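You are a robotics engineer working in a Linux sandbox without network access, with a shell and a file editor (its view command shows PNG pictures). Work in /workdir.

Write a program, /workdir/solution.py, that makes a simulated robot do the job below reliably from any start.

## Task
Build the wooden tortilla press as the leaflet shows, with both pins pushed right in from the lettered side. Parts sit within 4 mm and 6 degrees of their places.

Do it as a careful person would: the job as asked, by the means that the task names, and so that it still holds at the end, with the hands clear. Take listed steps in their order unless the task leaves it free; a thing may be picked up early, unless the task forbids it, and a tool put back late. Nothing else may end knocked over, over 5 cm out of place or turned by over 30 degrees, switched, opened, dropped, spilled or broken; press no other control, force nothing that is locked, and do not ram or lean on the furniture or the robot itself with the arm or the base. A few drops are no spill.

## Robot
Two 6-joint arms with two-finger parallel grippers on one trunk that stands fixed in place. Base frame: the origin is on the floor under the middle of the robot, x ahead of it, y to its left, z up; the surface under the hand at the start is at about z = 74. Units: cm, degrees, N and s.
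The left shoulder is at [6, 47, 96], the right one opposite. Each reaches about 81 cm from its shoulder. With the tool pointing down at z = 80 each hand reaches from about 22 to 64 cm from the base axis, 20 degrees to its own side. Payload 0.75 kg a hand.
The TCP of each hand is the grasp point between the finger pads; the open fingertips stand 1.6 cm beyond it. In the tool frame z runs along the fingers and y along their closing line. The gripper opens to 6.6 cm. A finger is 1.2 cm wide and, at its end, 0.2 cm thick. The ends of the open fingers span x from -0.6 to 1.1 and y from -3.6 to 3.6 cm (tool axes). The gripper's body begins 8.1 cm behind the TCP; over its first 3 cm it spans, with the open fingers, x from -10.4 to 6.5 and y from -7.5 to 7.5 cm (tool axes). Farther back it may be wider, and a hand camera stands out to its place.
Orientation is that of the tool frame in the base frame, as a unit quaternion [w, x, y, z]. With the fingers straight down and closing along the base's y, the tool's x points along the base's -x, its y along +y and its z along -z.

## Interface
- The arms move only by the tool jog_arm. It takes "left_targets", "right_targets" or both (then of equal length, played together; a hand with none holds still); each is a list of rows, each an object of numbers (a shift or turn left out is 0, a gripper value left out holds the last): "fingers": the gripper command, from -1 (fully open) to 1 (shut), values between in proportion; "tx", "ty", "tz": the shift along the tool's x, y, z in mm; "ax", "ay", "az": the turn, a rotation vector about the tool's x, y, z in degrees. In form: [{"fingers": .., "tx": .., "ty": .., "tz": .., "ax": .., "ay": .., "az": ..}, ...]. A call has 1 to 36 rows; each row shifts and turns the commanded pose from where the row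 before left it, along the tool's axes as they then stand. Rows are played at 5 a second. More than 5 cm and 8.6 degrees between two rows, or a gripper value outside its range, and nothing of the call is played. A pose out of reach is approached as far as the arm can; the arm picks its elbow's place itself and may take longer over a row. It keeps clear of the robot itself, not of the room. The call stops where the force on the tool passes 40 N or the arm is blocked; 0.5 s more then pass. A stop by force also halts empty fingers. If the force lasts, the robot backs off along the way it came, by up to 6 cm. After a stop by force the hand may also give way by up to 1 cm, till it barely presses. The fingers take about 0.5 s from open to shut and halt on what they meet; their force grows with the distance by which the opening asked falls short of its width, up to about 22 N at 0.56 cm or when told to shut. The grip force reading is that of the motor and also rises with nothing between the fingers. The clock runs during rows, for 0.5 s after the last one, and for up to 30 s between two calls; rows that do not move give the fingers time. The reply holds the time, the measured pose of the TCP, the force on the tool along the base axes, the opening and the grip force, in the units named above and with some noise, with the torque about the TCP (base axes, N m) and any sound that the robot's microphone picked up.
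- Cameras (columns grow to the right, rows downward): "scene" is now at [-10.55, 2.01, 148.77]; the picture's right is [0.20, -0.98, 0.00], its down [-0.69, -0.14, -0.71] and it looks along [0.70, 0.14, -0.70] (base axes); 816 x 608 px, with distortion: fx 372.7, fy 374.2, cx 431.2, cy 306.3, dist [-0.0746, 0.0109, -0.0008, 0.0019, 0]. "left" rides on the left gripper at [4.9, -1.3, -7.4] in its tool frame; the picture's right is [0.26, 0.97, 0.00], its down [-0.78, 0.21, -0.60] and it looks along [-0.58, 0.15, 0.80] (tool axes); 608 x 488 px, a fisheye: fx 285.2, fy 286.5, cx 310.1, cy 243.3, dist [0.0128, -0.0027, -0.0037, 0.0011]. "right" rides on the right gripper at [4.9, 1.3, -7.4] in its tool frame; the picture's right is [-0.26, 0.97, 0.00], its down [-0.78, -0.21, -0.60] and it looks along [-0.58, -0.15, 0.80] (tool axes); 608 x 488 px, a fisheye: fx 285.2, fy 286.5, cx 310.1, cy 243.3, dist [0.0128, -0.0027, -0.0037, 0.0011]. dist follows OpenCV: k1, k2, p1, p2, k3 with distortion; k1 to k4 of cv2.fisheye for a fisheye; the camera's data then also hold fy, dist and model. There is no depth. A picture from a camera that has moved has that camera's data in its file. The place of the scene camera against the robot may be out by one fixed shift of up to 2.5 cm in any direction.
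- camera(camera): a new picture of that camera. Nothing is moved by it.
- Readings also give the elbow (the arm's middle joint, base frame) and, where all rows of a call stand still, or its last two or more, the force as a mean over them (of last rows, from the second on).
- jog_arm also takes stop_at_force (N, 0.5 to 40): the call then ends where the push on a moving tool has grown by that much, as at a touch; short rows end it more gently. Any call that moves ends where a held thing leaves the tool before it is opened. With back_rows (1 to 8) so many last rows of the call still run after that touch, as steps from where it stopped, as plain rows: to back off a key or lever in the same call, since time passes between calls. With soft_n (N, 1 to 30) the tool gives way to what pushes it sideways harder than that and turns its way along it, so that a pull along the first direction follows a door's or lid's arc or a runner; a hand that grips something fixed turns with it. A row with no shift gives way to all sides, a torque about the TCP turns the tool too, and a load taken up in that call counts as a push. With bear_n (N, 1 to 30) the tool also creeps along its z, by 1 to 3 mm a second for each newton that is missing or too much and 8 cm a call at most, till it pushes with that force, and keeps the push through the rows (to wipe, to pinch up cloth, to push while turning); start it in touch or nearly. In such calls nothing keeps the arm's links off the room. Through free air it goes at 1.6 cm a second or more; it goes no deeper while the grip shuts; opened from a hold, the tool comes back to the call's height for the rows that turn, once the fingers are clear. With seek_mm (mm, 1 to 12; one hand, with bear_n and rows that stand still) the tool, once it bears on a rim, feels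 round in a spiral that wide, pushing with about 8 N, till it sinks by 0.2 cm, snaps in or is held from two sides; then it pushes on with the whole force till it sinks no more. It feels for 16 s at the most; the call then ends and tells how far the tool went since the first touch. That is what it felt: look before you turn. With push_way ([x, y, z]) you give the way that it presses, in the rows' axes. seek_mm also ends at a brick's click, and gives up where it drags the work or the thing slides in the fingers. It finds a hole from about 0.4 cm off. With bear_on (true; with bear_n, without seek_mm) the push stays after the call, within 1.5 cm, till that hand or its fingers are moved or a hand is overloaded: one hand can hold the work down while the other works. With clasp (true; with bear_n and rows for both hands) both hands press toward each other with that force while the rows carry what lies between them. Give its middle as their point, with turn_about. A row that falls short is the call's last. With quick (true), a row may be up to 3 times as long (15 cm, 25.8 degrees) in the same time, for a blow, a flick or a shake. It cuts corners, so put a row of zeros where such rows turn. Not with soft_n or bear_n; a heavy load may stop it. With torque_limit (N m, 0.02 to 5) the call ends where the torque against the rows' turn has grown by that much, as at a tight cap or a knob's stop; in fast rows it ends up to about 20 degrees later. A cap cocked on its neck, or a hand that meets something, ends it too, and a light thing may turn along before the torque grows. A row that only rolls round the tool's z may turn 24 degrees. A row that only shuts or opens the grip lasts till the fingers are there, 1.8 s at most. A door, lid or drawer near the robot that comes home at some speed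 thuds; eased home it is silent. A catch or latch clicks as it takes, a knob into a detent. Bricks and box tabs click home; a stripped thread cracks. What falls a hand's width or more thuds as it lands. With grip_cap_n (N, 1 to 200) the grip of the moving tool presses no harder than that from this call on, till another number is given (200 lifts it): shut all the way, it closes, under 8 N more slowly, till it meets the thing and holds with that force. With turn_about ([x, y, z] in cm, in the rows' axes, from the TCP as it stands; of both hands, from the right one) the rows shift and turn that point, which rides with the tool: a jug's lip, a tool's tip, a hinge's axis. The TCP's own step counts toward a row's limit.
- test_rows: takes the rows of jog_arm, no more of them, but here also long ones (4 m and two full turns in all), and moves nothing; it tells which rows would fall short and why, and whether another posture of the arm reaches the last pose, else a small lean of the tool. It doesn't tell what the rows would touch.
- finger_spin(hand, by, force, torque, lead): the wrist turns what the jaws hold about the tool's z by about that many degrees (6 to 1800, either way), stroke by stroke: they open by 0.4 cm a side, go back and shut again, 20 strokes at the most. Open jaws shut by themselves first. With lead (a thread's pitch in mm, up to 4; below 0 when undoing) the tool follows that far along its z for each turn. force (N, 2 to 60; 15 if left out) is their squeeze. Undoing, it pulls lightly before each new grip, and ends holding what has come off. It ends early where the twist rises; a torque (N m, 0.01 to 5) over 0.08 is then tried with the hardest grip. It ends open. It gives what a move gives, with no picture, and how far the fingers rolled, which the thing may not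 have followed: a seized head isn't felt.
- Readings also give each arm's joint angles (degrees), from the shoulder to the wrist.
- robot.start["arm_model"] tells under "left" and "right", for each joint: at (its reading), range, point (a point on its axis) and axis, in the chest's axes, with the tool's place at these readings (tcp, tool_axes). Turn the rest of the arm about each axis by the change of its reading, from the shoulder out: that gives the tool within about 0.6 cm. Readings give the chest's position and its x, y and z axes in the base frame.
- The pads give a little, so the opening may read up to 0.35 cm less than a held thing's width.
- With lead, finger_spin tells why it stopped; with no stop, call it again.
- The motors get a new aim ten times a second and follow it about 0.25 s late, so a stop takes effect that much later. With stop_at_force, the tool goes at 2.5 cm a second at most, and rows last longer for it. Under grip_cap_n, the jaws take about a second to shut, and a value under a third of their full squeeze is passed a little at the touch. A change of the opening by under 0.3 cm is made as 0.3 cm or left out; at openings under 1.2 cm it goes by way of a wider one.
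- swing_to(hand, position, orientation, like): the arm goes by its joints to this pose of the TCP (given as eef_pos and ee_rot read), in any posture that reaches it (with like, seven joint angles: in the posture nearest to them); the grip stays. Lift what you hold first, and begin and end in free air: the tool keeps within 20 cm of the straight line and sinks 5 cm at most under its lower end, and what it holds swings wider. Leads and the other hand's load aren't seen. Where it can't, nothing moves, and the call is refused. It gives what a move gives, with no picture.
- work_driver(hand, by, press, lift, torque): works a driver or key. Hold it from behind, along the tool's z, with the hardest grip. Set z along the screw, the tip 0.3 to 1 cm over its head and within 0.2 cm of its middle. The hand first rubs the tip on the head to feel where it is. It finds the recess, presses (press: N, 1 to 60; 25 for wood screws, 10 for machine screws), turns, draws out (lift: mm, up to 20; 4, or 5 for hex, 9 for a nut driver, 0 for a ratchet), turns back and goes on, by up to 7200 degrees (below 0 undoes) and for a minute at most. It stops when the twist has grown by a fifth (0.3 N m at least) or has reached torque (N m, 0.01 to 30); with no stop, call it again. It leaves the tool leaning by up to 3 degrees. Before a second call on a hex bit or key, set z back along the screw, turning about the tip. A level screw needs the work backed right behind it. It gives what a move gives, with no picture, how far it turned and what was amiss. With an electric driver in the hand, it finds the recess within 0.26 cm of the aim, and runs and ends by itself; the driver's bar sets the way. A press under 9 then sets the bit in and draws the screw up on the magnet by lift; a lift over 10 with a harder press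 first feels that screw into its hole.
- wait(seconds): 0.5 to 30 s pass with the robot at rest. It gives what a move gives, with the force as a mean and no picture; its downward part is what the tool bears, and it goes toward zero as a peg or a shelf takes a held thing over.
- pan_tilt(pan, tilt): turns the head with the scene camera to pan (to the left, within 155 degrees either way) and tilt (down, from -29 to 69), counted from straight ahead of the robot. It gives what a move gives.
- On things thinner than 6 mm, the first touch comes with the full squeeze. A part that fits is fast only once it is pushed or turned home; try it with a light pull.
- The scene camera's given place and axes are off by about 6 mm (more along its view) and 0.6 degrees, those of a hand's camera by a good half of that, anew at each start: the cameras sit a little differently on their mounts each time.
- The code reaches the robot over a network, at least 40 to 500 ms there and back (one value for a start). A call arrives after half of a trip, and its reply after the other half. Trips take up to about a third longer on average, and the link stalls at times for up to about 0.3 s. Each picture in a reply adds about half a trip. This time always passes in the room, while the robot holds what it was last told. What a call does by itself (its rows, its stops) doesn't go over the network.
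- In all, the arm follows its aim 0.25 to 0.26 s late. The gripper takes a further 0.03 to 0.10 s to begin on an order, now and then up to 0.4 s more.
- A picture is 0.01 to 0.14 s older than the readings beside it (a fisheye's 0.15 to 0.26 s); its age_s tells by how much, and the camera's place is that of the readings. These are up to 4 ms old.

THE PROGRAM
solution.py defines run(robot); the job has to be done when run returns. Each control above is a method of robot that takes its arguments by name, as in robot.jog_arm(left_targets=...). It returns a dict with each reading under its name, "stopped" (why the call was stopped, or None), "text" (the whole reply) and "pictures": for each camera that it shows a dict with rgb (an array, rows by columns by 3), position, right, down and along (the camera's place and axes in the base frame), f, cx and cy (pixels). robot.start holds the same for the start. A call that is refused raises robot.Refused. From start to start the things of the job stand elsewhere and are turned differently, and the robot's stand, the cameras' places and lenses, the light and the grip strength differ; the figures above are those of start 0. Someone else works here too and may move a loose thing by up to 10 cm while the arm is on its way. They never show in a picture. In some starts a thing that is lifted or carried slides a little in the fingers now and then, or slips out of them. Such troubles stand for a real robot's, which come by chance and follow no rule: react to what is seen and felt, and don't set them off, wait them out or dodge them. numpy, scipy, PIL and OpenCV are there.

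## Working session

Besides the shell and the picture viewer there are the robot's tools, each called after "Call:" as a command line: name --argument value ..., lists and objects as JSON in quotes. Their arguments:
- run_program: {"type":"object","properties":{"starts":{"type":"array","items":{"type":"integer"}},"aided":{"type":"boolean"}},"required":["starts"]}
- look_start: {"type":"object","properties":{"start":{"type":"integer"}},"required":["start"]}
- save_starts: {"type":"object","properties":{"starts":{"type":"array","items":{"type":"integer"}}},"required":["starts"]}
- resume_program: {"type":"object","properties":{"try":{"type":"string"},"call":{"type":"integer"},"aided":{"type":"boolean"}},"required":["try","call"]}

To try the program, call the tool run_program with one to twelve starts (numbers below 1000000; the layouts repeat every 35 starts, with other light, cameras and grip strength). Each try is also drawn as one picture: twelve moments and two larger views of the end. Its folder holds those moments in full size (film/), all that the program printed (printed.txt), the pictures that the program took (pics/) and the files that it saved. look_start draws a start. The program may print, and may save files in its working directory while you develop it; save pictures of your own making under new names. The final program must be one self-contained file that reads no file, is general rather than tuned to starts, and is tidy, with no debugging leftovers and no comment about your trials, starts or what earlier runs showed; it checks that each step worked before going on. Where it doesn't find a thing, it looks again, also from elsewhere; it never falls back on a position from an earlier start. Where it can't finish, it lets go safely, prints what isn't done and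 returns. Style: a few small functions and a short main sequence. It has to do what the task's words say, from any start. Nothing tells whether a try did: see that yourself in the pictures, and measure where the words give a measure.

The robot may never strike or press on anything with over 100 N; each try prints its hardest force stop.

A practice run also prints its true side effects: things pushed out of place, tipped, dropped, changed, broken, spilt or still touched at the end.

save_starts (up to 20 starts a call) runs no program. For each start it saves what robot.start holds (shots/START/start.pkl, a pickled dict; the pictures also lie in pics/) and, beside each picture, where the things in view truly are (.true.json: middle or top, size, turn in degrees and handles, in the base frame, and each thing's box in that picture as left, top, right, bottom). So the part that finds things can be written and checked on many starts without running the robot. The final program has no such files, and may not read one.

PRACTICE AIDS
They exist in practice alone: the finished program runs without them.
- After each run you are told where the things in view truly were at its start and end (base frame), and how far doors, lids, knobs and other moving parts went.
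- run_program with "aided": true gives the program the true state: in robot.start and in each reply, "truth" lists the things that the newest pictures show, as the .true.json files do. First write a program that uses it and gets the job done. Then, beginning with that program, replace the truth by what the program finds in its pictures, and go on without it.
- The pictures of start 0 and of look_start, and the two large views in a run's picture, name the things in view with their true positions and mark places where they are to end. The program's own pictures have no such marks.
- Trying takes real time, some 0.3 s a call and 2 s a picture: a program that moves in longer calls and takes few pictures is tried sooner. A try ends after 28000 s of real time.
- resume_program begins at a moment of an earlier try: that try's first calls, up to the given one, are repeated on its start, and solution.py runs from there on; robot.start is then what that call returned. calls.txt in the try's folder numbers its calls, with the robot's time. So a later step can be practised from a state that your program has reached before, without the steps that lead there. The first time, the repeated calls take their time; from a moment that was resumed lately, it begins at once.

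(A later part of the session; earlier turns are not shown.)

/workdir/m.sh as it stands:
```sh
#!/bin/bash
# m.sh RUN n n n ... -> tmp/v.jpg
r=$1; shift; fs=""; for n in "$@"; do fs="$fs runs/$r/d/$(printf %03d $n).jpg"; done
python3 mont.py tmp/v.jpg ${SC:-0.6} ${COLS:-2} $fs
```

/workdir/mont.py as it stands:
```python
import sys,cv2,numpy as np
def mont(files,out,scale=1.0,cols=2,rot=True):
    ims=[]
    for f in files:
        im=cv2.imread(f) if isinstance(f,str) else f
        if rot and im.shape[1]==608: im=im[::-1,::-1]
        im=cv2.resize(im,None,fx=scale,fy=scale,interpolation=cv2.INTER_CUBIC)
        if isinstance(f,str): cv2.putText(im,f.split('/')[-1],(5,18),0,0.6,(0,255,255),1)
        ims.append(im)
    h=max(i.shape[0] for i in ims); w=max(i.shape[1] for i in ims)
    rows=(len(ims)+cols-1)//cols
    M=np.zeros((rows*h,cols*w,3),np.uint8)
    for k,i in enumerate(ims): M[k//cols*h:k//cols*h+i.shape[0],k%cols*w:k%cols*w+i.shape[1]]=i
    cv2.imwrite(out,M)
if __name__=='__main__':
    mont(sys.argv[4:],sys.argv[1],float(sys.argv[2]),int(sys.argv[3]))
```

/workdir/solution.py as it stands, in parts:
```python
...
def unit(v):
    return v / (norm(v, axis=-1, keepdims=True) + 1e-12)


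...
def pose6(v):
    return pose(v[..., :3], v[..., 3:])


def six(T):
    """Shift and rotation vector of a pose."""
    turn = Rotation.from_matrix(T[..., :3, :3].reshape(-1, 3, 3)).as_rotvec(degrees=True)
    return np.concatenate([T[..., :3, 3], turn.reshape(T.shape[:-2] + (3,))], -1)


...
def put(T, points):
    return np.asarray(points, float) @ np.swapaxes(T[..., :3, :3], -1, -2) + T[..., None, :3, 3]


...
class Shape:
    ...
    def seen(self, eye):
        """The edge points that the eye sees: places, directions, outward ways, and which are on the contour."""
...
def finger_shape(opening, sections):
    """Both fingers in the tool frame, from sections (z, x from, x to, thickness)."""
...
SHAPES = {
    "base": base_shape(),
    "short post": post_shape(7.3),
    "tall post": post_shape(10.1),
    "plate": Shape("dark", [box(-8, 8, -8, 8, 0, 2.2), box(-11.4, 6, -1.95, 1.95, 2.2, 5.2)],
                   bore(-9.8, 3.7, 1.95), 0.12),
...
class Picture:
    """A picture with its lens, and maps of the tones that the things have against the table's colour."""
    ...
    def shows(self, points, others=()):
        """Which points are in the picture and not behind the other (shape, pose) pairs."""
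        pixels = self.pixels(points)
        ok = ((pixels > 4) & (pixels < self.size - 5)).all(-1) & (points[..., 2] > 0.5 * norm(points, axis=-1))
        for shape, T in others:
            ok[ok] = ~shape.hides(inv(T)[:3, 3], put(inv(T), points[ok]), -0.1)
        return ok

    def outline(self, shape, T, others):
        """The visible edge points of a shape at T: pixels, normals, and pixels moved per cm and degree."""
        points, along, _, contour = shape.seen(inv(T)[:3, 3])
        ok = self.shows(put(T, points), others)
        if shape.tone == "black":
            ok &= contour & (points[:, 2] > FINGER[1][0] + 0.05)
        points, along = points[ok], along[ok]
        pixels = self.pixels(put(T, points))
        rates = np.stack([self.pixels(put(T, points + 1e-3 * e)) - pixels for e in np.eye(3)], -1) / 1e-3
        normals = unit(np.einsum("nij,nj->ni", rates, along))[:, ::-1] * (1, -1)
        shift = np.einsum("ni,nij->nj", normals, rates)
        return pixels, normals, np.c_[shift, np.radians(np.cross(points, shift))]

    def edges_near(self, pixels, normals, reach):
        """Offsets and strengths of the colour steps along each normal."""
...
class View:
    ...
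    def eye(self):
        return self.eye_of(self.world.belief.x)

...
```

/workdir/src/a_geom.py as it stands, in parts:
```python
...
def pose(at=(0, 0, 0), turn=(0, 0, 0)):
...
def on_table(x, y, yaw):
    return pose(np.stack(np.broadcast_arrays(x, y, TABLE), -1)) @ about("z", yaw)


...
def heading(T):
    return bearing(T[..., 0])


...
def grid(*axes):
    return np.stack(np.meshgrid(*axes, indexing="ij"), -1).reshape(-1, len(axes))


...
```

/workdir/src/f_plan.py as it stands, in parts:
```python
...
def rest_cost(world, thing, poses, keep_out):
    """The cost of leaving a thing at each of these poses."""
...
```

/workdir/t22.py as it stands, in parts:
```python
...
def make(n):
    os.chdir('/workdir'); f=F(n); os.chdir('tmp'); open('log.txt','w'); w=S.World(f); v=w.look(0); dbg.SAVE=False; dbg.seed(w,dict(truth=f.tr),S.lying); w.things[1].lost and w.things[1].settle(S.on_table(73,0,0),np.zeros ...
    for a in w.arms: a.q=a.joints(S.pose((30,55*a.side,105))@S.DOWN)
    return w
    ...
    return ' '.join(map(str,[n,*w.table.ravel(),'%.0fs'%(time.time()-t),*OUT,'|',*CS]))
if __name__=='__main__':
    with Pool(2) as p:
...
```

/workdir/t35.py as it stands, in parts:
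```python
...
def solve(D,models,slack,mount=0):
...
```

```bash
cd /workdir && grep -h "CAUGHT\|SEATED" runs/01[5-8]_start*/log.txt | grep pin | awk '{print $2,$3,$4,($2=="CAUGHT"?$5:"")}' | sort | uniq -c; ls runs/021_start53/pics | head -5; ls runs/021_start53/pics | wc -l;  grep " pic .* pin " runs/021_start53/log.txt | awk '$1>869 && $1<1225' | cut -c1-150
```

```text
     10 CAUGHT pin 1 6.80
      1 CAUGHT pin 1 9
      7 SEATED pin 1 
      4 SEATED pin 2 
000_left.json
000_left.png
000_right.json
000_right.png
000_scene.json
1006
 869.1       pic 157 pin rest 0.93 n 123 e [-0.03 -0.03 -0.05 -0.02  0.05 -0.  ] sd [0.05 0.12 0.15 0.44 0.44 0.49]
 869.1       pic 157 pin 0.95 n 124 e [ 0.   -0.02 -0.   -0.    0.03 -0.02] sd [0.14 0.06 0.16 0.64 0.41 0.37]
 869.1       pic 157 pin 0.95 n 122 e [ 0.01 -0.02 -0.01 -0.    0.03 -0.01] sd [0.14 0.05 0.16 0.65 0.41 0.37]
 876.7       pic 158 pin 0.82 n 125 e [-0.33  0.32  0.13 -0.   -1.03  0.08] sd [0.03 0.01 0.06 0.68 0.3  0.12]
 879.0       pic 159 pin 0.89 n 123 e [ 0.01  0.01  0.   -0.03 -0.43 -0.04] sd [0.03 0.01 0.05 0.69 0.25 0.11]
 890.3       pic 160 pin 0.89 n 108 e [-0.04 -0.03  0.03  0.01  2.72 -0.03] sd [0.03 0.01 0.03 1.03 0.82 0.19]
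 901.8       pic 161 pin 0.82 n 110 e [-0.02  0.    0.03  0.04  0.28 -0.17] sd [0.03 0.01 0.03 1.05 0.67 0.16]
 901.8       pic 162 pin 0.87 n 100 e [-0.12  0.02  0.11  0.09 -2.01  0.27] sd [0.03 0.05 0.03 1.06 0.25 0.26]
 907.1       pic 163 pin 0.80 n 110 e [ 0.01 -0.   -0.02  0.07  0.29 -0.08] sd [0.03 0.01 0.03 1.06 0.48 0.13]
 907.1       pic 163 pin 0.79 n 110 e [-0.03  0.01 -0.03  0.14  2.99 -0.56] sd [0.04 0.01 0.03 2.16 0.92 0.21]
 907.1       pic 164 pin 0.86 n 100 e [ 0.02 -0.02  0.09  0.01 -0.34  0.09] sd [0.02 0.05 0.02 1.07 0.23 0.25]
 912.9       pic 165 pin 0.77 n 110 e [-0.01 -0.   -0.02  0.13  0.51 -0.17] sd [0.03 0.01 0.03 1.07 0.49 0.13]
 912.9       pic 165 pin 0.82 n 110 e [-0.09 -0.   -0.07  0.48  6.84 -1.11] sd [0.04 0.01 0.03 2.16 0.85 0.2 ]
 912.9       pic 166 pin 0.68 n 98 e [ 0.09 -0.07  0.14 -0.89 -2.8   0.56] sd [0.03 0.05 0.03 2.12 0.28 0.31]
 916.2       pic 167 pin 0.83 n 108 e [-0.02  0.02 -0.03  0.16  0.24 -0.05] sd [0.03 0.01 0.03 2.03 0.49 0.13]
 916.2       pic 168 pin 0.63 n 100 e [ 0.05 -0.04  0.07  0.55 -1.08  0.18] sd [0.03 0.05 0.02 2.01 0.24 0.25]
 922.1       pic 169 pin 0.81 n 110 e [ 0.    0.   -0.04  0.21  0.29 -0.16] sd [0.03 0.01 0.03 1.98 0.47 0.13]
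 922.1       pic 170 pin 0.69 n 100 e [ 0.08 -0.03  0.07 -0.06 -0.5   0.11] sd [0.03 0.05 0.02 1.97 0.24 0.24]
 925.2       pic 171 pin 0.80 n 110 e [-0.02  0.   -0.03  0.19  0.29 -0.22] sd [0.03 0.01 0.03 1.94 0.47 0.13]
 925.2       pic 171 pin 0.82 n 110 e [-0.03 -0.   -0.04  0.13  1.77 -0.51] sd [0.04 0.01 0.03 2.67 0.87 0.2 ]
 925.2       pic 172 pin 0.74 n 83 e [ 0.01 -0.03  0.05 -0.34  0.31  0.05] sd [0.04 0.05 0.03 1.93 0.26 0.28]
 928.6       pic 173 pin 0.75 n 100 e [-0.01  0.01  0.    0.1   0.19 -0.29] sd [0.03 0.01 0.03 1.91 0.5  0.14]
 928.6       pic 173 pin 0.81 n 100 e [-0.06  0.01 -0.01  0.32  3.29 -0.75] sd [0.04 0.01 0.03 2.66 0.96 0.23]
 928.6       pic 174 pin 0.75 n 74 e [ 0.07 -0.03  0.03 -0.61 -0.74  0.16] sd [0.04 0.06 0.03 2.63 0.35 0.33]
 931.8       pic 175 pin 0.79 n 95 e [-0.02  0.   -0.    0.67  0.06  0.17] sd [0.03 0.01 0.03 2.53 0.54 0.16]
 931.8       pic 175 pin 0.80 n 95 e [-0.04  0.    0.    0.55  0.91  0.09] sd [0.04 0.01 0.03 3.11 1.05 0.25]
 931.8       pic 176 pin 0.72 n 57 e [-0.   -0.01  0.06  0.2  -0.12  0.05] sd [0.05 0.05 0.03 2.51 0.38 0.25]
 934.5       pic 177 pin 0.78 n 101 e [ 0.    0.01 -0.02  0.64  0.22  0.01] sd [0.03 0.01 0.03 2.43 0.52 0.15]
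 934.5       pic 177 pin 0.80 n 101 e [-0.01  0.01 -0.03  0.77  1.61 -0.21] sd [0.04 0.01 0.03 3.   0.96 0.24]
 934.5       pic 178 pin 0.81 n 73 e [ 0.09 -0.01  0.01  0.78 -2.44  0.19] sd [0.03 0.06 0.03 2.42 0.31 0.28]
 937.9       pic 179 pin 0.71 n 91 e [-0.   -0.   -0.    0.01 -0.08 -0.22] sd [0.03 0.01 0.03 2.31 0.53 0.17]
 937.9       pic 179 pin 0.76 n 91 e [-0.08 -0.   -0.08  1.87  7.8  -1.38] sd [0.04 0.01 0.03 2.78 1.1  0.33]
 937.9       pic 180 pin 0.71 n 57 e [ 0.03 -0.02  0.06  0.03 -2.05  0.56] sd [0.05 0.05 0.03 2.75 0.47 0.38]
 941.5       pic 181 pin 0.80 n 75 e [-0.    0.01 -0.02  0.48 -0.34 -0.01] sd [0.03 0.01 0.02 2.23 0.6  0.22]
 941.5       pic 182 pin 0.73 n 48 e [ 0.   -0.02  0.07  0.21  0.15  0.  ] sd [0.04 0.05 0.03 2.22 0.44 0.27]
 944.9       pic 183 pin 0.78 n 72 e [ 0.04 -0.02 -0.04 -0.55 -0.54 -0.57] sd [0.03 0.01 0.02 2.07 0.58 0.21]
 944.9       pic 183 pin 0.80 n 72 e [ 0.07 -0.02 -0.06  0.71 -0.84 -0.82] sd [0.04 0.01 0.03 2.66 1.48 0.44]
 944.9       pic 184 pin 0.74 n 44 e [ 0.05 -0.01  0.04  0.03 -0.4   0.03] sd [0.04 0.05 0.03 2.06 0.46 0.27]
 948.1       pic 185 pin 0.80 n 83 e [-0.02  0.01 -0.01 -0.07  0.67  0.26] sd [0.03 0.01 0.02 1.97 0.58 0.2 ]
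 948.1       pic 186 pin 0.69 n 50 e [ 0.05 -0.02  0.04 -0.06 -0.22  0.01] sd [0.04 0.05 0.03 1.96 0.44 0.26]
 951.1       pic 187 pin 0.79 n 73 e [-0.01  0.01 -0.   -0.37  0.39  0.03] sd [0.03 0.01 0.02 1.87 0.59 0.21]
 951.1       pic 187 pin 0.78 n 73 e [-0.08  0.01 -0.01  0.56  3.84 -0.85] sd [0.04 0.01 0.03 2.54 1.26 0.37]
 951.1       pic 188 pin 0.78 n 42 e [ 0.03 -0.    0.03 -0.22 -1.18  0.15] sd [0.04 0.05 0.03 1.87 0.48 0.27]
 954.4       pic 189 pin 0.77 n 67 e [-0.02  0.   -0.    0.3   0.32  0.03] sd [0.03 0.01 0.02 1.8  0.62 0.24]
 954.4       pic 189 pin 0.76 n 67 e [-0.14  0.01  0.01  0.78  4.21 -1.28] sd [0.04 0.01 0.03 2.48 1.39 0.42]
 954.4       pic 190 pin 0.72 n 31 e [-0.   -0.    0.02  0.01 -0.37  0.05] sd [0.04 0.05 0.03 1.8  0.57 0.29]
 957.8       pic 191 pin 0.71 n 56 e [-0.01 -0.   -0.01  0.08  0.12  0.02] sd [0.03 0.01 0.03 1.75 0.7  0.3 ]
 957.8       pic 191 pin 0.73 n 56 e [-0.02 -0.   -0.    0.29  0.61 -0.05] sd [0.05 0.02 0.04 2.47 2.22 0.87]
 957.8       pic 192 pin 0.72 n 23 e [-0.01 -0.    0.02 -0.01 -0.29  0.04] sd [0.04 0.05 0.03 1.75 0.67 0.33]
 961.0       pic 193 pin 0.65 n 52 e [-0.01  0.01  0.01 -0.07  0.26  0.17] sd [0.03 0.01 0.03 1.71 0.77 0.34]
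 961.0       pic 193 pin 0.66 n 52 e [-0.03  0.04  0.01  0.2   0.8   1.33] sd [0.05 0.02 0.04 2.41 2.34 0.97]
 961.0       pic 194 pin 0.00 n 16 e [ 0.01 -0.    0.01  0.04  0.   -0.02] sd [0.05 0.05 0.05 1.72 0.79 0.37]
 963.9       pic 195 pin 0.76 n 52 e [-0.02  0.02  0.01  0.02 -0.33 -0.01] sd [0.03 0.01 0.03 1.68 0.84 0.37]
 963.9       pic 195 pin 0.79 n 52 e [-0.    0.02  0.04 -0.09 -3.05  0.7 ] sd [0.04 0.02 0.04 2.45 2.33 0.94]
 963.9       pic 196 pin 0.00 n 9 e [0. 0. 0. 0. 0. 0.] sd [0.05 0.05 0.05 1.69 0.86 0.4 ]
 966.3       pic 197 pin 0.79 n 51 e [-0.01  0.    0.01  0.1  -0.28 -0.01] sd [0.03 0.01 0.03 1.65 0.89 0.39]
 966.3       pic 197 pin 0.80 n 51 e [-0.01  0.01  0.04  0.34 -1.62  0.42] sd [0.04 0.02 0.04 2.42 2.13 0.9 ]
 966.3       pic 198 pin 0.00 n 6 e [0. 0. 0. 0. 0. 0.] sd [0.05 0.05 0.05 1.66 0.91 0.41]
 972.7       pic 199 pin 0.66 n 47 e [ 0.16  0.1  -0.03 -0.01  0.28  1.  ] sd [0.03 0.03 0.05 0.26 0.34 0.82]
 983.9       pic 201 pin rest 0.91 n 141 e [-0.04 -0.26  0.04 -0.1   0.13  0.13] sd [0.05 0.12 0.15 0.44 0.44 0.49]
 983.9       pic 201 pin 0.95 n 124 e [ 0.1  -0.01  0.01 -0.    0.03  0.04] sd [0.14 0.06 0.16 0.65 0.41 0.37]
1019.9       pic 206 pin rest 0.93 n 141 e [-0.01 -0.06 -0.04 -0.06  0.09  0.08] sd [0.05 0.12 0.15 0.44 0.44 0.48]
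1019.9       pic 206 pin 0.95 n 124 e [-0.    0.05 -0.01 -0.    0.05  0.02] sd [0.14 0.06 0.16 0.67 0.41 0.37]
1054.8       pic 211 pin 0.94 n 38 e [ 0.04  0.04  0.02 -0.01 -0.06 -0.43] sd [0.05 0.03 0.05 0.26 0.33 0.78]
1060.9       pic 213 pin 0.93 n 37 e [ 0.02  0.03 -0.01 -0.03 -0.1  -0.43] sd [0.05 0.03 0.05 0.25 0.32 0.74]
1066.6       pic 215 pin 0.91 n 37 e [ 0.02  0.03  0.01 -0.02 -0.12 -0.55] sd [0.05 0.02 0.05 0.25 0.32 0.71]
1070.1       pic 217 pin 0.94 n 37 e [ 0.02  0.02 -0.   -0.02 -0.03 -0.13] sd [0.05 0.02 0.05 0.25 0.31 0.68]
1073.2       pic 219 pin 0.91 n 37 e [ 0.01  0.02 -0.   -0.02 -0.05 -0.25] sd [0.05 0.02 0.05 0.26 0.31 0.66]
1076.3       pic 221 pin 0.93 n 37 e [ 0.    0.02 -0.   -0.02 -0.04 -0.21] sd [0.05 0.02 0.05 0.26 0.32 0.64]
1079.0       pic 223 pin 0.93 n 37 e [ 0.    0.01 -0.   -0.01 -0.04 -0.21] sd [0.05 0.02 0.05 0.26 0.32 0.62]
1085.5       pic 225 pin 0.94 n 37 e [-0.   -0.   -0.01 -0.01 -0.04 -0.17] sd [0.05 0.02 0.05 0.25 0.31 0.6 ]
1098.2       pic 226 pin rest 0.92 n 141 e [-0.03 -0.06 -0.08 -0.04  0.09 -0.02] sd [0.05 0.13 0.16 0.43 0.45 0.48]
1098.2       pic 226 pin 0.95 n 124 e [ 0.01 -0.   -0.01 -0.    0.05 -0.02] sd [0.15 0.06 0.17 0.69 0.41 0.37]
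1098.2       pic 227 pin rest 0.92 n 141 e [-0.01 -0.05 -0.07 -0.04  0.06 -0.02] sd [0.05 0.14 0.17 0.43 0.45 0.49]
1098.2       pic 227 pin 0.95 n 124 e [ 0.01 -0.01 -0.01 -0.    0.02 -0.01] sd [0.16 0.07 0.19 0.71 0.41 0.37]
1098.2       pic 228 pin rest 0.92 n 141 e [-0.02 -0.06 -0.07 -0.05  0.09 -0.06] sd [0.05 0.14 0.18 0.43 0.45 0.49]
1098.2       pic 228 pin 0.95 n 124 e [ 0.01 -0.   -0.   -0.    0.03  0.02] sd [0.17 0.07 0.2  0.72 0.41 0.37]
1098.2       pic 229 pin rest 0.93 n 141 e [-0.01 -0.05 -0.06 -0.05  0.08 -0.  ] sd [0.06 0.15 0.18 0.43 0.45 0.49]
1098.2       pic 229 pin 0.95 n 124 e [ 0.01 -0.01 -0.   -0.    0.02 -0.  ] sd [0.17 0.07 0.21 0.74 0.42 0.37]
1157.7       pic 234 pin 0.94 n 38 e [ 0.07  0.06 -0.07 -0.03 -0.14 -0.66] sd [0.03 0.08 0.06 0.32 0.46 0.83]
1163.5       pic 235 pin rest 0.92 n 141 e [-0.02 -0.02 -0.07 -0.03  0.06 -0.04] sd [0.05 0.13 0.16 0.43 0.45 0.49]
1163.5       pic 235 pin 0.95 n 124 e [-0.    0.   -0.01  0.    0.02  0.01] sd [0.16 0.07 0.19 0.75 0.42 0.37]
1170.6       pic 236 pin 0.88 n 123 e [-0.25  0.27  0.16  0.16 -1.04  0.33] sd [0.02 0.01 0.07 0.77 0.35 0.12]
1173.0       pic 237 pin 0.90 n 121 e [ 0.04  0.01 -0.04 -0.25 -0.69  0.07] sd [0.02 0.01 0.05 0.78 0.28 0.11]
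1181.9       pic 238 pin 0.88 n 121 e [ 0.01 -0.08  0.01 -0.01 -0.39  0.66] sd [0.02 0.01 0.04 1.02 0.26 0.1 ]
1192.8       pic 239 pin 0.87 n 125 e [-0.01  0.01  0.01  0.05 -0.05 -0.12] sd [0.02 0.01 0.03 1.04 0.23 0.09]
1192.8       pic 240 pin 0.89 n 101 e [-0.01 -0.04  0.03 -0.01  0.36  0.22] sd [0.04 0.05 0.04 1.05 0.25 0.24]
1198.7       pic 241 pin 0.85 n 125 e [-0.    0.    0.01  0.09 -0.43 -0.  ] sd [0.02 0.01 0.03 1.05 0.23 0.09]
1198.7       pic 242 pin 0.93 n 73 e [-0.02 -0.01  0.02 -0.    0.37  0.12] sd [0.05 0.05 0.04 1.07 0.26 0.23]
1202.0       pic 243 pin 0.84 n 125 e [-0.    0.    0.01  0.12 -0.12 -0.12] sd [0.02 0.01 0.03 1.07 0.24 0.1 ]
1202.0       pic 244 pin 0.93 n 79 e [ 0.01  0.01 -0.05  0.    0.25  0.07] sd [0.05 0.04 0.04 1.08 0.26 0.23]
1205.1       pic 245 pin 0.86 n 114 e [-0.01 -0.01 -0.    0.02  0.74 -0.21] sd [0.02 0.01 0.03 1.08 0.47 0.12]
1205.1       pic 246 pin 0.94 n 68 e [-0.06 -0.02  0.07 -0.12 -0.38 -0.07] sd [0.05 0.05 0.04 1.1  0.38 0.23]
1208.2       pic 247 pin 0.89 n 106 e [ 0.02 -0.   -0.04  0.01  0.55 -0.17] sd [0.02 0.01 0.03 1.1  0.52 0.13]
1208.2       pic 248 pin 0.94 n 57 e [-0.04 -0.02  0.06 -0.09 -0.35 -0.03] sd [0.05 0.06 0.04 1.11 0.44 0.23]
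1211.2       pic 249 pin 0.86 n 97 e [ 0.01  0.   -0.02  0.04  0.35 -0.09] sd [0.02 0.01 0.03 1.11 0.56 0.14]
1211.2       pic 250 pin 0.93 n 51 e [-0.07  0.02  0.06 -0.11 -0.18 -0.1 ] sd [0.05 0.06 0.05 1.13 0.49 0.23]
1214.6       pic 251 pin 0.88 n 87 e [-0.03  0.    0.    0.    0.5  -0.15] sd [0.02 0.01 0.03 1.13 0.6  0.16]
1214.6       pic 252 pin 0.88 n 52 e [-0.05 -0.01  0.07 -0.07 -0.35 -0.04] sd [0.04 0.06 0.05 1.14 0.54 0.24]
1218.2       pic 253 pin 0.88 n 83 e [-0.   -0.01 -0.01 -0.01  0.64 -0.33] sd [0.02 0.01 0.03 1.14 0.63 0.17]
1218.2       pic 254 pin 0.82 n 52 e [-0.06 -0.01  0.08 -0.12 -0.63 -0.04] sd [0.04 0.06 0.05 1.16 0.55 0.24]
1221.6       pic 255 pin 0.85 n 97 e [ 0.04 -0.01 -0.04  0.01  0.24 -0.12] sd [0.02 0.01 0.03 1.16 0.62 0.15]
1221.6       pic 256 pin 0.88 n 51 e [-0.08  0.02  0.08 -0.16 -0.62 -0.08] sd [0.04 0.06 0.05 1.17 0.54 0.24]
1224.8       pic 257 pin 0.88 n 88 e [ 0.02 -0.01 -0.04  0.01  0.08 -0.22] sd [0.02 0.01 0.03 1.17 0.63 0.16]
1224.8       pic 258 pin 0.86 n 57 e [-0.05 -0.01  0.07 -0.14 -0.77 -0.03] sd [0.04 0.06 0.05 1.19 0.53 0.24]
```

```bash
cd /workdir && awk '$1>=2100 && $1<=2128' runs/021_start53/log.txt | grep -v " pic " | grep -v true | cut -c1-200 | head -30; awk '$2>=2112 && $2<=2126' runs/021_start53/calls.txt | cut -c1-200; cat runs/021_start53/printed.txt | sort | uniq -c | cut -c1-200; ls runs/021_start53/d/1[6-9]*pkl
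```

```text
2100.5     lag right [-0.15  0.35 -1.5   0.12  1.31 -0.49] F [-15.3 -16.    5.3] q [45. 67. 31. -4. 76.  2.]
2100.5     at [ 0.14 -2.83 -0.22] [ 0.   2.5 -2. ] base [ 47.51   7.75 -44.65] [0.42 0.67] [0.64 0.8 ] [0.12 0.78] F [-15. -16.   5.]
2100.5   CAUGHT pin 2 1.70
2104.8     lag right [-0.16  0.69 -1.92  0.2   1.15  0.36] F [12.5 13.2 -2.8] q [45. 65. 36. -4. 73.  0.]
2104.8     at [ 0.01 -3.2  -0.17] [ 0.1  3.  -0.6] base [ 47.48   7.76 -44.74] [0.43 0.42] [0.62 0.45] [0.06 0.51] F [12. 13. -3.]
2110.1     lag right [ 0.07  1.97 -4.26 -0.    2.63 -0.2 ] F [-17.1 -16.3   3.4] q [45. 72. 22. -4. 80. -1.]
2110.1     at [-1.47 -2.47 -0.24] [-0.4  2.9 -2.3] base [ 49.11   7.04 -41.92] [0.34 0.51] [0.62 0.44] [0.06 0.51] F [-17. -16.   3.]
2110.1   CAUGHT pin 2 1.70
2114.0     lag right [ 1.04  1.8  -4.21  0.19  2.24 -0.09] F [ 7.   8.7 -2.8] q [44. 71. 24. -3. 79. -6.]
2114.0     at [-0.98 -2.77 -0.17] [0.1 3.8 0.8] base [ 49.18   7.09 -41.66] [-0.06  0.37] [0.62 0.44] [0.06 0.51] F [ 7.  9. -3.]
2119.7     lag right [ 0.4   3.23 -7.31  0.05  3.26 -0.43] F [3.5 3.8 7.8] q [44. 81.  5. -3. 89. -6.]
2120.9 TROUBLE the right arm did not get there
2121.8     lag right [-0.    0.32 -7.24  0.   -0.   -0.  ] F [2.9 4.1 5.1] q [44. 81.  5. -3. 89. -6.]
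2121.8 TROUBLE the right arm did not get there
1322 2114.0 s jog_arm
1323 2114.2 s camera
1324 2114.6 s camera
1325 2119.7 s jog_arm
1326 2120.9 s jog_arm
1327 2121.8 s jog_arm
      1 Not done: tall post 1, tall post 2, lever, pin 2
      3 pin 2 does not go in
      2 the fingers can't get at the plate
      1 the fingers can't get at the short post
      3 the fingers can't get at the tall post
      1 the left arm was stopped: stopped in row 8 (left hand): the force on the tool passed its limit at 40 N (the readings are from after the stop); the commanded pose is now the measured one
     47 the right arm did not get there
runs/021_start53/d/162_3.pkl
runs/021_start53/d/163_1.pkl
runs/021_start53/d/163_2.pkl
runs/021_start53/d/165_1.pkl
runs/021_start53/d/166_7.pkl
runs/021_start53/d/168_7.pkl
runs/021_start53/d/170_3.pkl
runs/021_start53/d/170_7.pkl
runs/021_start53/d/171_1.pkl
runs/021_start53/d/172_7.pkl
runs/021_start53/d/173_1.pkl
runs/021_start53/d/174_7.pkl
runs/021_start53/d/175_1.pkl
runs/021_start53/d/176_3.pkl
runs/021_start53/d/176_7.pkl
runs/021_start53/d/177_1.pkl
runs/021_start53/d/177_2.pkl
runs/021_start53/d/179_1.pkl
runs/021_start53/d/179_2.pkl
runs/021_start53/d/179_3.pkl
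runs/021_start53/d/180_7.pkl
runs/021_start53/d/181_2.pkl
runs/021_start53/d/182_3.pkl
runs/021_start53/d/182_7.pkl
runs/021_start53/d/183_1.pkl
runs/021_start53/d/183_2.pkl
runs/021_start53/d/183_3.pkl
runs/021_start53/d/184_7.pkl
runs/021_start53/d/185_2.pkl
runs/021_start53/d/186_7.pkl
runs/021_start53/d/187_1.pkl
runs/021_start53/d/187_2.pkl
runs/021_start53/d/187_3.pkl
runs/021_start53/d/188_7.pkl
runs/021_start53/d/189_1.pkl
runs/021_start53/d/189_2.pkl
runs/021_start53/d/190_7.pkl
runs/021_start53/d/191_1.pkl
runs/021_start53/d/191_2.pkl
runs/021_start53/d/191_3.pkl
runs/021_start53/d/192_7.pkl
runs/021_start53/d/193_1.pkl
runs/021_start53/d/193_2.pkl
runs/021_start53/d/193_3.pkl
runs/021_start53/d/194_6.pkl
runs/021_start53/d/195_1.pkl
runs/021_start53/d/195_2.pkl
runs/021_start53/d/195_3.pkl
runs/021_start53/d/195_4.pkl
runs/021_start53/d/196_6.pkl
runs/021_start53/d/197_1.pkl
runs/021_start53/d/197_3.pkl
runs/021_start53/d/197_4.pkl
runs/021_start53/d/198_6.pkl
runs/021_start53/d/199_2.pkl
runs/021_start53/d/199_5.pkl
```

```bash
cd /workdir && awk '$1>=890 && $1<=965' runs/021_start53/log.txt | grep " true " | cut -c1-70; SC=0.6 COLS=2 ./m.sh 021_start53 165 166
```

```text
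 901.8     true pi -9.64 -11.69 6.40 (e -0.12 0.04 0.17) y0 t93 | sh -
 907.1     true pi -9.80 -10.49 6.50 (e -0.08 -0.04 0.11) y0 t91 | sh 
 912.9     true pi -9.80 -10.49 6.30 (e -0.08 -0.06 -0.11) y0 t91 | sh
 916.2     true pi -9.67 -10.43 6.70 (e -0.10 -0.08 -0.06) y0 t95 | sh
 922.1     true pi -9.64 -10.33 6.60 (e -0.04 -0.05 -0.09) y0 t94 | sh
 925.2     true pi -9.73 -9.26 6.40 (e -0.03 -0.04 -0.18) y0 t93 | sh 
 928.6     true pi -9.70 -8.12 6.40 (e -0.00 -0.10 -0.23) y0 t92 | sh 
 931.8     true pi -9.69 -7.08 6.40 (e 0.01 -0.30 -0.23) y-1 t92 | sh 
 934.5     true pi -9.79 -8.09 6.50 (e 0.10 -0.09 -0.14) y-1 t92 | sh 
 937.9     true pi -9.67 -6.66 6.40 (e -0.01 -0.35 -0.38) y0 t91 | sh 
 941.5     true pi -9.83 -5.47 6.40 (e -0.00 -0.35 -0.40) y-1 t92 | sh
 944.9     true pi -9.88 -5.07 6.40 (e -0.15 -0.15 -0.54) y-1 t93 | sh
 948.1     true pi -9.79 -5.83 6.40 (e -0.04 -0.27 -0.25) y0 t91 | sh 
 951.1     true pi -9.73 -4.91 6.40 (e -0.05 -0.20 -0.23) y0 t91 | sh 
 954.4     true pi -9.66 -3.58 6.40 (e -0.12 -0.18 -0.24) y0 t91 | sh 
 957.8     true pi -9.67 -2.53 6.40 (e -0.12 -0.17 -0.22) y0 t91 | sh 
 961.0     true pi -9.81 -1.56 6.50 (e -0.03 -0.03 -0.32) y0 t91 | sh 
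 963.9     true pi -9.81 -0.83 6.50 (e -0.06 -0.04 -0.29) y0 t91 | sh 
```

View /workdir/tmp/v.jpg

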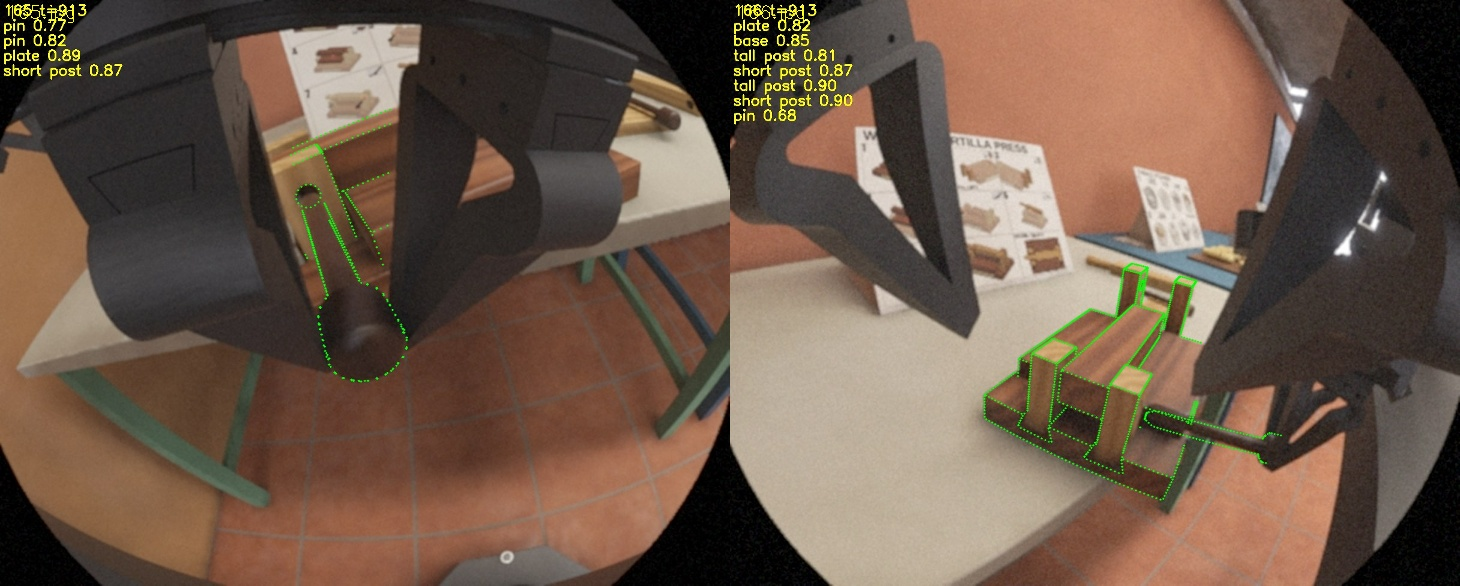

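```bash
cd /workdir && cat > t50.py <<'EOF'
import solution as S, numpy as np, pickle, sys, glob
from numpy.linalg import inv,norm
np.set_printoptions(precision=2,suppress=True,linewidth=200)
def load(f):
    d=pickle.load(open(f,'rb')); p=S.Picture(d['data'],d['table'])
    o=[(S.SHAPES[k] if isinstance(k,str) else (S.GRIPPER if k>10 else S.finger_shape(abs(k),S.FINGER)),U) for k,U in d['others']]
    return d,p,o
def outline(self, shape, T, others):
    points, along, out, contour = shape.seen(inv(T)[:3, 3])
    ok = self.shows(S.put(T, points), others)
    points, along, out, contour = points[ok], along[ok], out[ok], contour[ok]
    pixels = self.pixels(S.put(T, points))
    rates = np.stack([self.pixels(S.put(T, points + 1e-3 * e)) - pixels for e in np.eye(3)], -1) / 1e-3
    normals = S.unit(np.einsum("nij,nj->ni", rates, along))[:, ::-1] * (1, -1)
    shift = np.einsum("ni,nij->nj", normals, rates)
    return pixels, normals, np.c_[shift, np.radians(np.cross(points, shift)), np.sign((shift*out).sum(1))*contour], points
def snap(picture, shape, T, prior, others, error, spreads, sb):
    weight = np.pad(inv(prior),(0,1)); weight[6,6]=1/sb**2; b=0
    for spread in spreads:
        pixels, normals, rates, pts = outline(picture,shape, T @ S.pose6(error), others)
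        offsets, strengths = picture.edges_near(pixels, normals, int(2.5 * spread + 1))
        step = np.r_[np.zeros(6),b]
        for _ in range(5):
            misses = offsets - (rates @ step)[:, None]
            shares = strengths * np.exp(-0.5 * (misses / spread) ** 2)
            shares /= shares.sum(1, keepdims=True) + 0.05
            information = rates.T @ (rates * shares.sum(1)[:, None]) / (2 * spread ** 2) + weight
            pull = rates.T @ (shares * misses).sum(1) / (2 * spread ** 2) - weight @ (np.r_[error,0] + step)
            step += np.linalg.solve(information, pull)
        error = S.six(S.pose6(error) @ S.pose6(step[:6])); b=step[6]
    res=(shares*misses).sum(1)/(shares.sum(1)+1e-9)*rates[:,6]
    prof=[np.median(res[(pts[:,0]>a)&(pts[:,0]<=c)]) if ((pts[:,0]>a)&(pts[:,0]<=c)).any() else np.nan for a,c in((-3,-2),(-2,0),(0,2),(2,4),(4,6),(6,8.2),(8.2,9.1))]
    return shares.sum(1).mean(), error, np.sqrt(np.diag(inv(information))), b, np.array(prof)
if __name__=='__main__':
  for f in sys.argv[1:]:
    d,p,o=load(f)
    if d['kind']!='pin': continue
    P=d['prior']+np.diag(np.square([.1,.05,.1,1,5,1]))
    for sb in 0.001,0.5:
        s,e,sd,b,prof=snap(p,S.SHAPES['pin'],d['T'],P,o,np.zeros(6),(2.5,1.5,1,1,.8),sb)
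        print(f[-9:],'%.2f'%s,e,'sd pitch %.2f'%sd[4],'b %.2f'%b,prof)
EOF
python3 t50.py runs/021_start53/d/{163_1,165_1,171_1,173_1,175_1,177_1,179_1,166_7,168_7,170_7}.pkl; ls runs/021_start50/d/*_1.pkl | wc -l
```

```text
163_1.pkl 0.80 [-0.02  0.   -0.03  0.03  2.79 -0.49] sd pitch 0.90 b -0.00 [ 0.    0.02 -0.32  0.34 -0.02 -0.06   nan]
163_1.pkl 0.81 [-0.02  0.   -0.02  0.    2.1  -0.38] sd pitch 1.20 b -0.06 [ 0.    0.   -0.13  0.43  0.08 -0.08   nan]
165_1.pkl 0.81 [-0.07 -0.   -0.06  0.18  6.21 -1.02] sd pitch 0.85 b -0.00 [ 0.01  0.04  0.08 -0.13 -0.44  0.07   nan]
165_1.pkl 0.82 [-0.1   0.01 -0.02  0.14  5.64 -0.89] sd pitch 1.09 b -0.24 [ 0.    0.1   0.22 -0.24 -0.41  0.13   nan]
171_1.pkl 0.81 [-0.03 -0.   -0.04  0.13  1.6  -0.48] sd pitch 0.85 b -0.00 [-0.07  0.03  0.24  0.44 -0.15 -0.17   nan]
171_1.pkl 0.81 [-0.04  0.   -0.03  0.09  1.4  -0.42] sd pitch 1.11 b -0.08 [ 0.   -0.01  0.23  0.45 -0.12 -0.13   nan]
173_1.pkl 0.81 [-0.05  0.01 -0.02  0.17  3.   -0.7 ] sd pitch 0.93 b -0.00 [ 0.    0.01  0.19  0.28 -0.07 -0.53   nan]
173_1.pkl 0.81 [-0.06  0.01  0.    0.17  2.56 -0.64] sd pitch 1.15 b -0.06 [ 0.   -0.03  0.32  0.32 -0.03 -0.62   nan]
175_1.pkl 0.80 [-0.02  0.   -0.01  0.47  0.6   0.12] sd pitch 1.02 b 0.00 [ 0.   -0.03  0.08  0.32 -0.15 -0.81   nan]
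175_1.pkl 0.81 [-0.02  0.   -0.    0.44  0.47  0.15] sd pitch 1.23 b -0.01 [ 0.   -0.03  0.1   0.33 -0.24 -0.76   nan]
177_1.pkl 0.80 [-0.01  0.01 -0.03  0.54  1.22 -0.14] sd pitch 0.92 b -0.00 [-0.01 -0.17  0.51  0.19  0.01 -0.59   nan]
177_1.pkl 0.80 [-0.03  0.01 -0.01  0.53  1.33 -0.12] sd pitch 1.17 b -0.14 [ 0.   -0.09  0.17  0.17 -0.32 -0.55   nan]
179_1.pkl 0.75 [-0.02 -0.01 -0.05  0.31  3.58 -0.7 ] sd pitch 1.16 b -0.00 [-0.03  0.05  0.34  0.18 -0.62   nan   nan]
179_1.pkl 0.78 [-0.1   0.01 -0.02  0.58  5.4  -0.79] sd pitch 1.22 b -0.42 [ 0.    0.08  0.37 -0.45 -0.47   nan   nan]
166_7.pkl 0.72 [ 0.14 -0.07  0.17 -1.05 -2.85 -0.33] sd pitch 0.49 b -0.00 [  nan  0.01 -0.27 -0.3  -0.33 -0.41 -0.33]
166_7.pkl 0.77 [ 0.43  0.03  0.23  0.33 -3.39  0.88] sd pitch 0.47 b -0.62 [  nan -0.21  0.39 -0.16 -1.15 -0.21  0.79]
168_7.pkl 0.87 [ 0.08 -0.01  0.04 -0.09 -4.47 -0.15] sd pitch 0.43 b -0.00 [  nan -0.01 -0.38 -0.29 -0.09 -0.22  0.17]
168_7.pkl 0.87 [ 0.1  -0.    0.04  0.06 -4.55 -0.03] sd pitch 0.44 b -0.16 [  nan  0.   -0.13 -0.14 -0.02 -0.17  0.13]
170_7.pkl 0.89 [ 0.11  0.    0.04 -0.28 -3.43 -0.13] sd pitch 0.44 b -0.00 [  nan -0.15 -0.26 -0.41 -0.45  0.15  0.04]
170_7.pkl 0.89 [ 0.11  0.01  0.04 -0.03 -3.57  0.06] sd pitch 0.44 b -0.21 [  nan -0.05 -0.05 -0.18 -0.14  0.2   0.17]
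42
```

```bash
cd /workdir && grep "plan base" runs/021_start5[03]/log.txt | cut -c1-110; cat > t51.py <<'EOF'
import t22, solution as S, numpy as np, sys
np.set_printoptions(precision=1,suppress=True,linewidth=200)
w=t22.make(int(sys.argv[1]))
print([(t.kind,np.round(t.pose()[:2,3]),round(float(S.heading(t.pose())))) for t in w.things if t.kind in('pin rest','pin','leaflet')],w.table)
xs=np.arange(34,49,1.); ys=np.arange(-4,11,2.)
for yaw in -105,-90,-75,-60:
    P=S.on_table(*S.grid(xs,ys).T,yaw)
    print(yaw); print(S.rest_cost(w,w.base,P,[]).reshape(len(xs),-1).T)
EOF
python3 t51.py 15
```

```text
runs/021_start50/log.txt:  60.3 plan base here inf best 2.49 onward 3.99
runs/021_start50/log.txt:  95.7 plan base here inf best 2.52 onward 4.22
runs/021_start50/log.txt: 134.3 plan base here inf best 2.50 onward 4.20
runs/021_start50/log.txt: 176.6 plan base here inf best 2.50 onward 3.68
runs/021_start50/log.txt: 227.6 plan base here inf best 2.35 onward 3.41
runs/021_start50/log.txt: 276.0 plan base here inf best 2.35 onward 3.41
runs/021_start50/log.txt: 311.2 plan base here inf best 2.35 onward 3.15
runs/021_start50/log.txt: 340.7 plan base here inf best 2.69 onward 3.48
runs/021_start50/log.txt: 370.4 plan base here inf best 2.34 onward 3.13
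runs/021_start50/log.txt: 401.7 plan base here inf best 3.36 onward 4.16
runs/021_start50/log.txt: 431.6 plan base here inf best 2.35 onward 3.15
runs/021_start50/log.txt: 461.1 plan base here inf best 4.27 onward 5.11
runs/021_start50/log.txt: 491.0 plan base here inf best 3.30 onward 4.05
runs/021_start50/log.txt: 520.7 plan base here 2.57 best 2.57 onward 2.57
runs/021_start53/log.txt:  65.9 plan base here inf best 1.93 onward 3.20
runs/021_start53/log.txt: 116.5 plan base here inf best 1.92 onward 3.02
runs/021_start53/log.txt: 161.3 plan base here inf best 2.08 onward 3.02
runs/021_start53/log.txt: 204.2 plan base here inf best 2.08 onward 2.82
runs/021_start53/log.txt: 240.0 plan base here inf best 2.40 onward 3.15
runs/021_start53/log.txt: 274.2 plan base here inf best 2.20 onward 2.95
runs/021_start53/log.txt: 309.2 plan base here inf best 2.60 onward 6.34
runs/021_start53/log.txt: 340.9 plan base here 2.12 best 1.91 onward 2.12
[('leaflet', array([73.,  0.]), 0), ('pin rest', array([ 51., -19.]), -110), ('pin', array([ 49., -14.]), -20), ('pin', array([ 47., -20.]), -20)] [[ 27 -53]
 [110  73]]
-105
[[inf inf inf inf inf inf inf inf inf inf inf inf inf inf inf]
 [inf inf inf inf inf inf 3.8 inf inf inf inf inf inf inf inf]
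 [inf inf inf inf inf inf inf inf inf inf inf inf inf inf inf]
 [inf inf inf inf inf inf inf inf inf inf 4.8 inf inf inf inf]
 [inf inf inf inf inf inf inf inf inf inf inf inf inf inf inf]
 [inf inf inf inf inf inf inf inf inf inf inf inf inf inf inf]
 [inf inf inf inf inf inf inf inf inf inf inf inf inf inf inf]
 [inf inf inf inf inf inf inf inf inf inf inf inf inf inf inf]]
-90
[[inf inf inf inf inf inf inf inf inf inf inf inf inf inf inf]
 [inf inf inf inf inf inf inf inf inf inf inf inf inf inf inf]
 [inf inf inf inf inf inf 2.6 inf inf inf inf inf inf inf inf]
 [inf inf inf inf inf 2.3 2.4 inf inf inf inf inf inf inf inf]
 [inf inf inf inf inf inf inf inf inf inf inf inf inf inf inf]
 [inf inf inf inf inf inf inf inf inf inf inf 4.3 5.2 inf inf]
 [inf inf inf inf inf inf inf inf inf inf inf inf inf inf inf]
 [inf inf inf inf inf inf inf inf inf inf inf inf inf inf inf]]
-75
[[inf inf inf inf inf inf inf inf inf inf inf inf inf inf inf]
 [inf inf inf inf inf inf inf inf inf inf inf inf inf inf inf]
 [inf inf inf inf inf inf inf inf inf inf inf inf inf inf inf]
 [inf inf inf inf inf inf inf inf inf inf inf inf inf inf inf]
 [inf inf inf inf inf inf inf inf inf 2.5 inf inf inf inf inf]
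 [inf inf inf inf inf inf inf inf inf 3.1 3.7 4.7 6.1 inf inf]
 [inf inf inf inf inf inf inf inf inf inf inf inf inf inf inf]
 [inf inf inf inf inf inf inf inf inf inf inf inf inf inf inf]]
-60
[[inf inf inf inf inf inf inf inf inf inf inf inf inf inf inf]
 [inf inf inf inf inf inf inf inf inf inf inf inf inf inf inf]
 [inf inf inf inf inf inf inf inf inf inf inf inf inf inf inf]
 [inf inf inf inf inf inf inf inf inf inf inf inf inf inf inf]
 [inf inf inf inf inf inf inf inf inf inf inf inf inf inf inf]
 [inf inf inf inf inf inf inf inf inf inf inf inf inf inf inf]
 [inf inf inf inf inf inf inf inf inf inf inf inf inf inf inf]
 [inf inf inf inf inf inf inf inf inf inf inf inf inf inf inf]]
```

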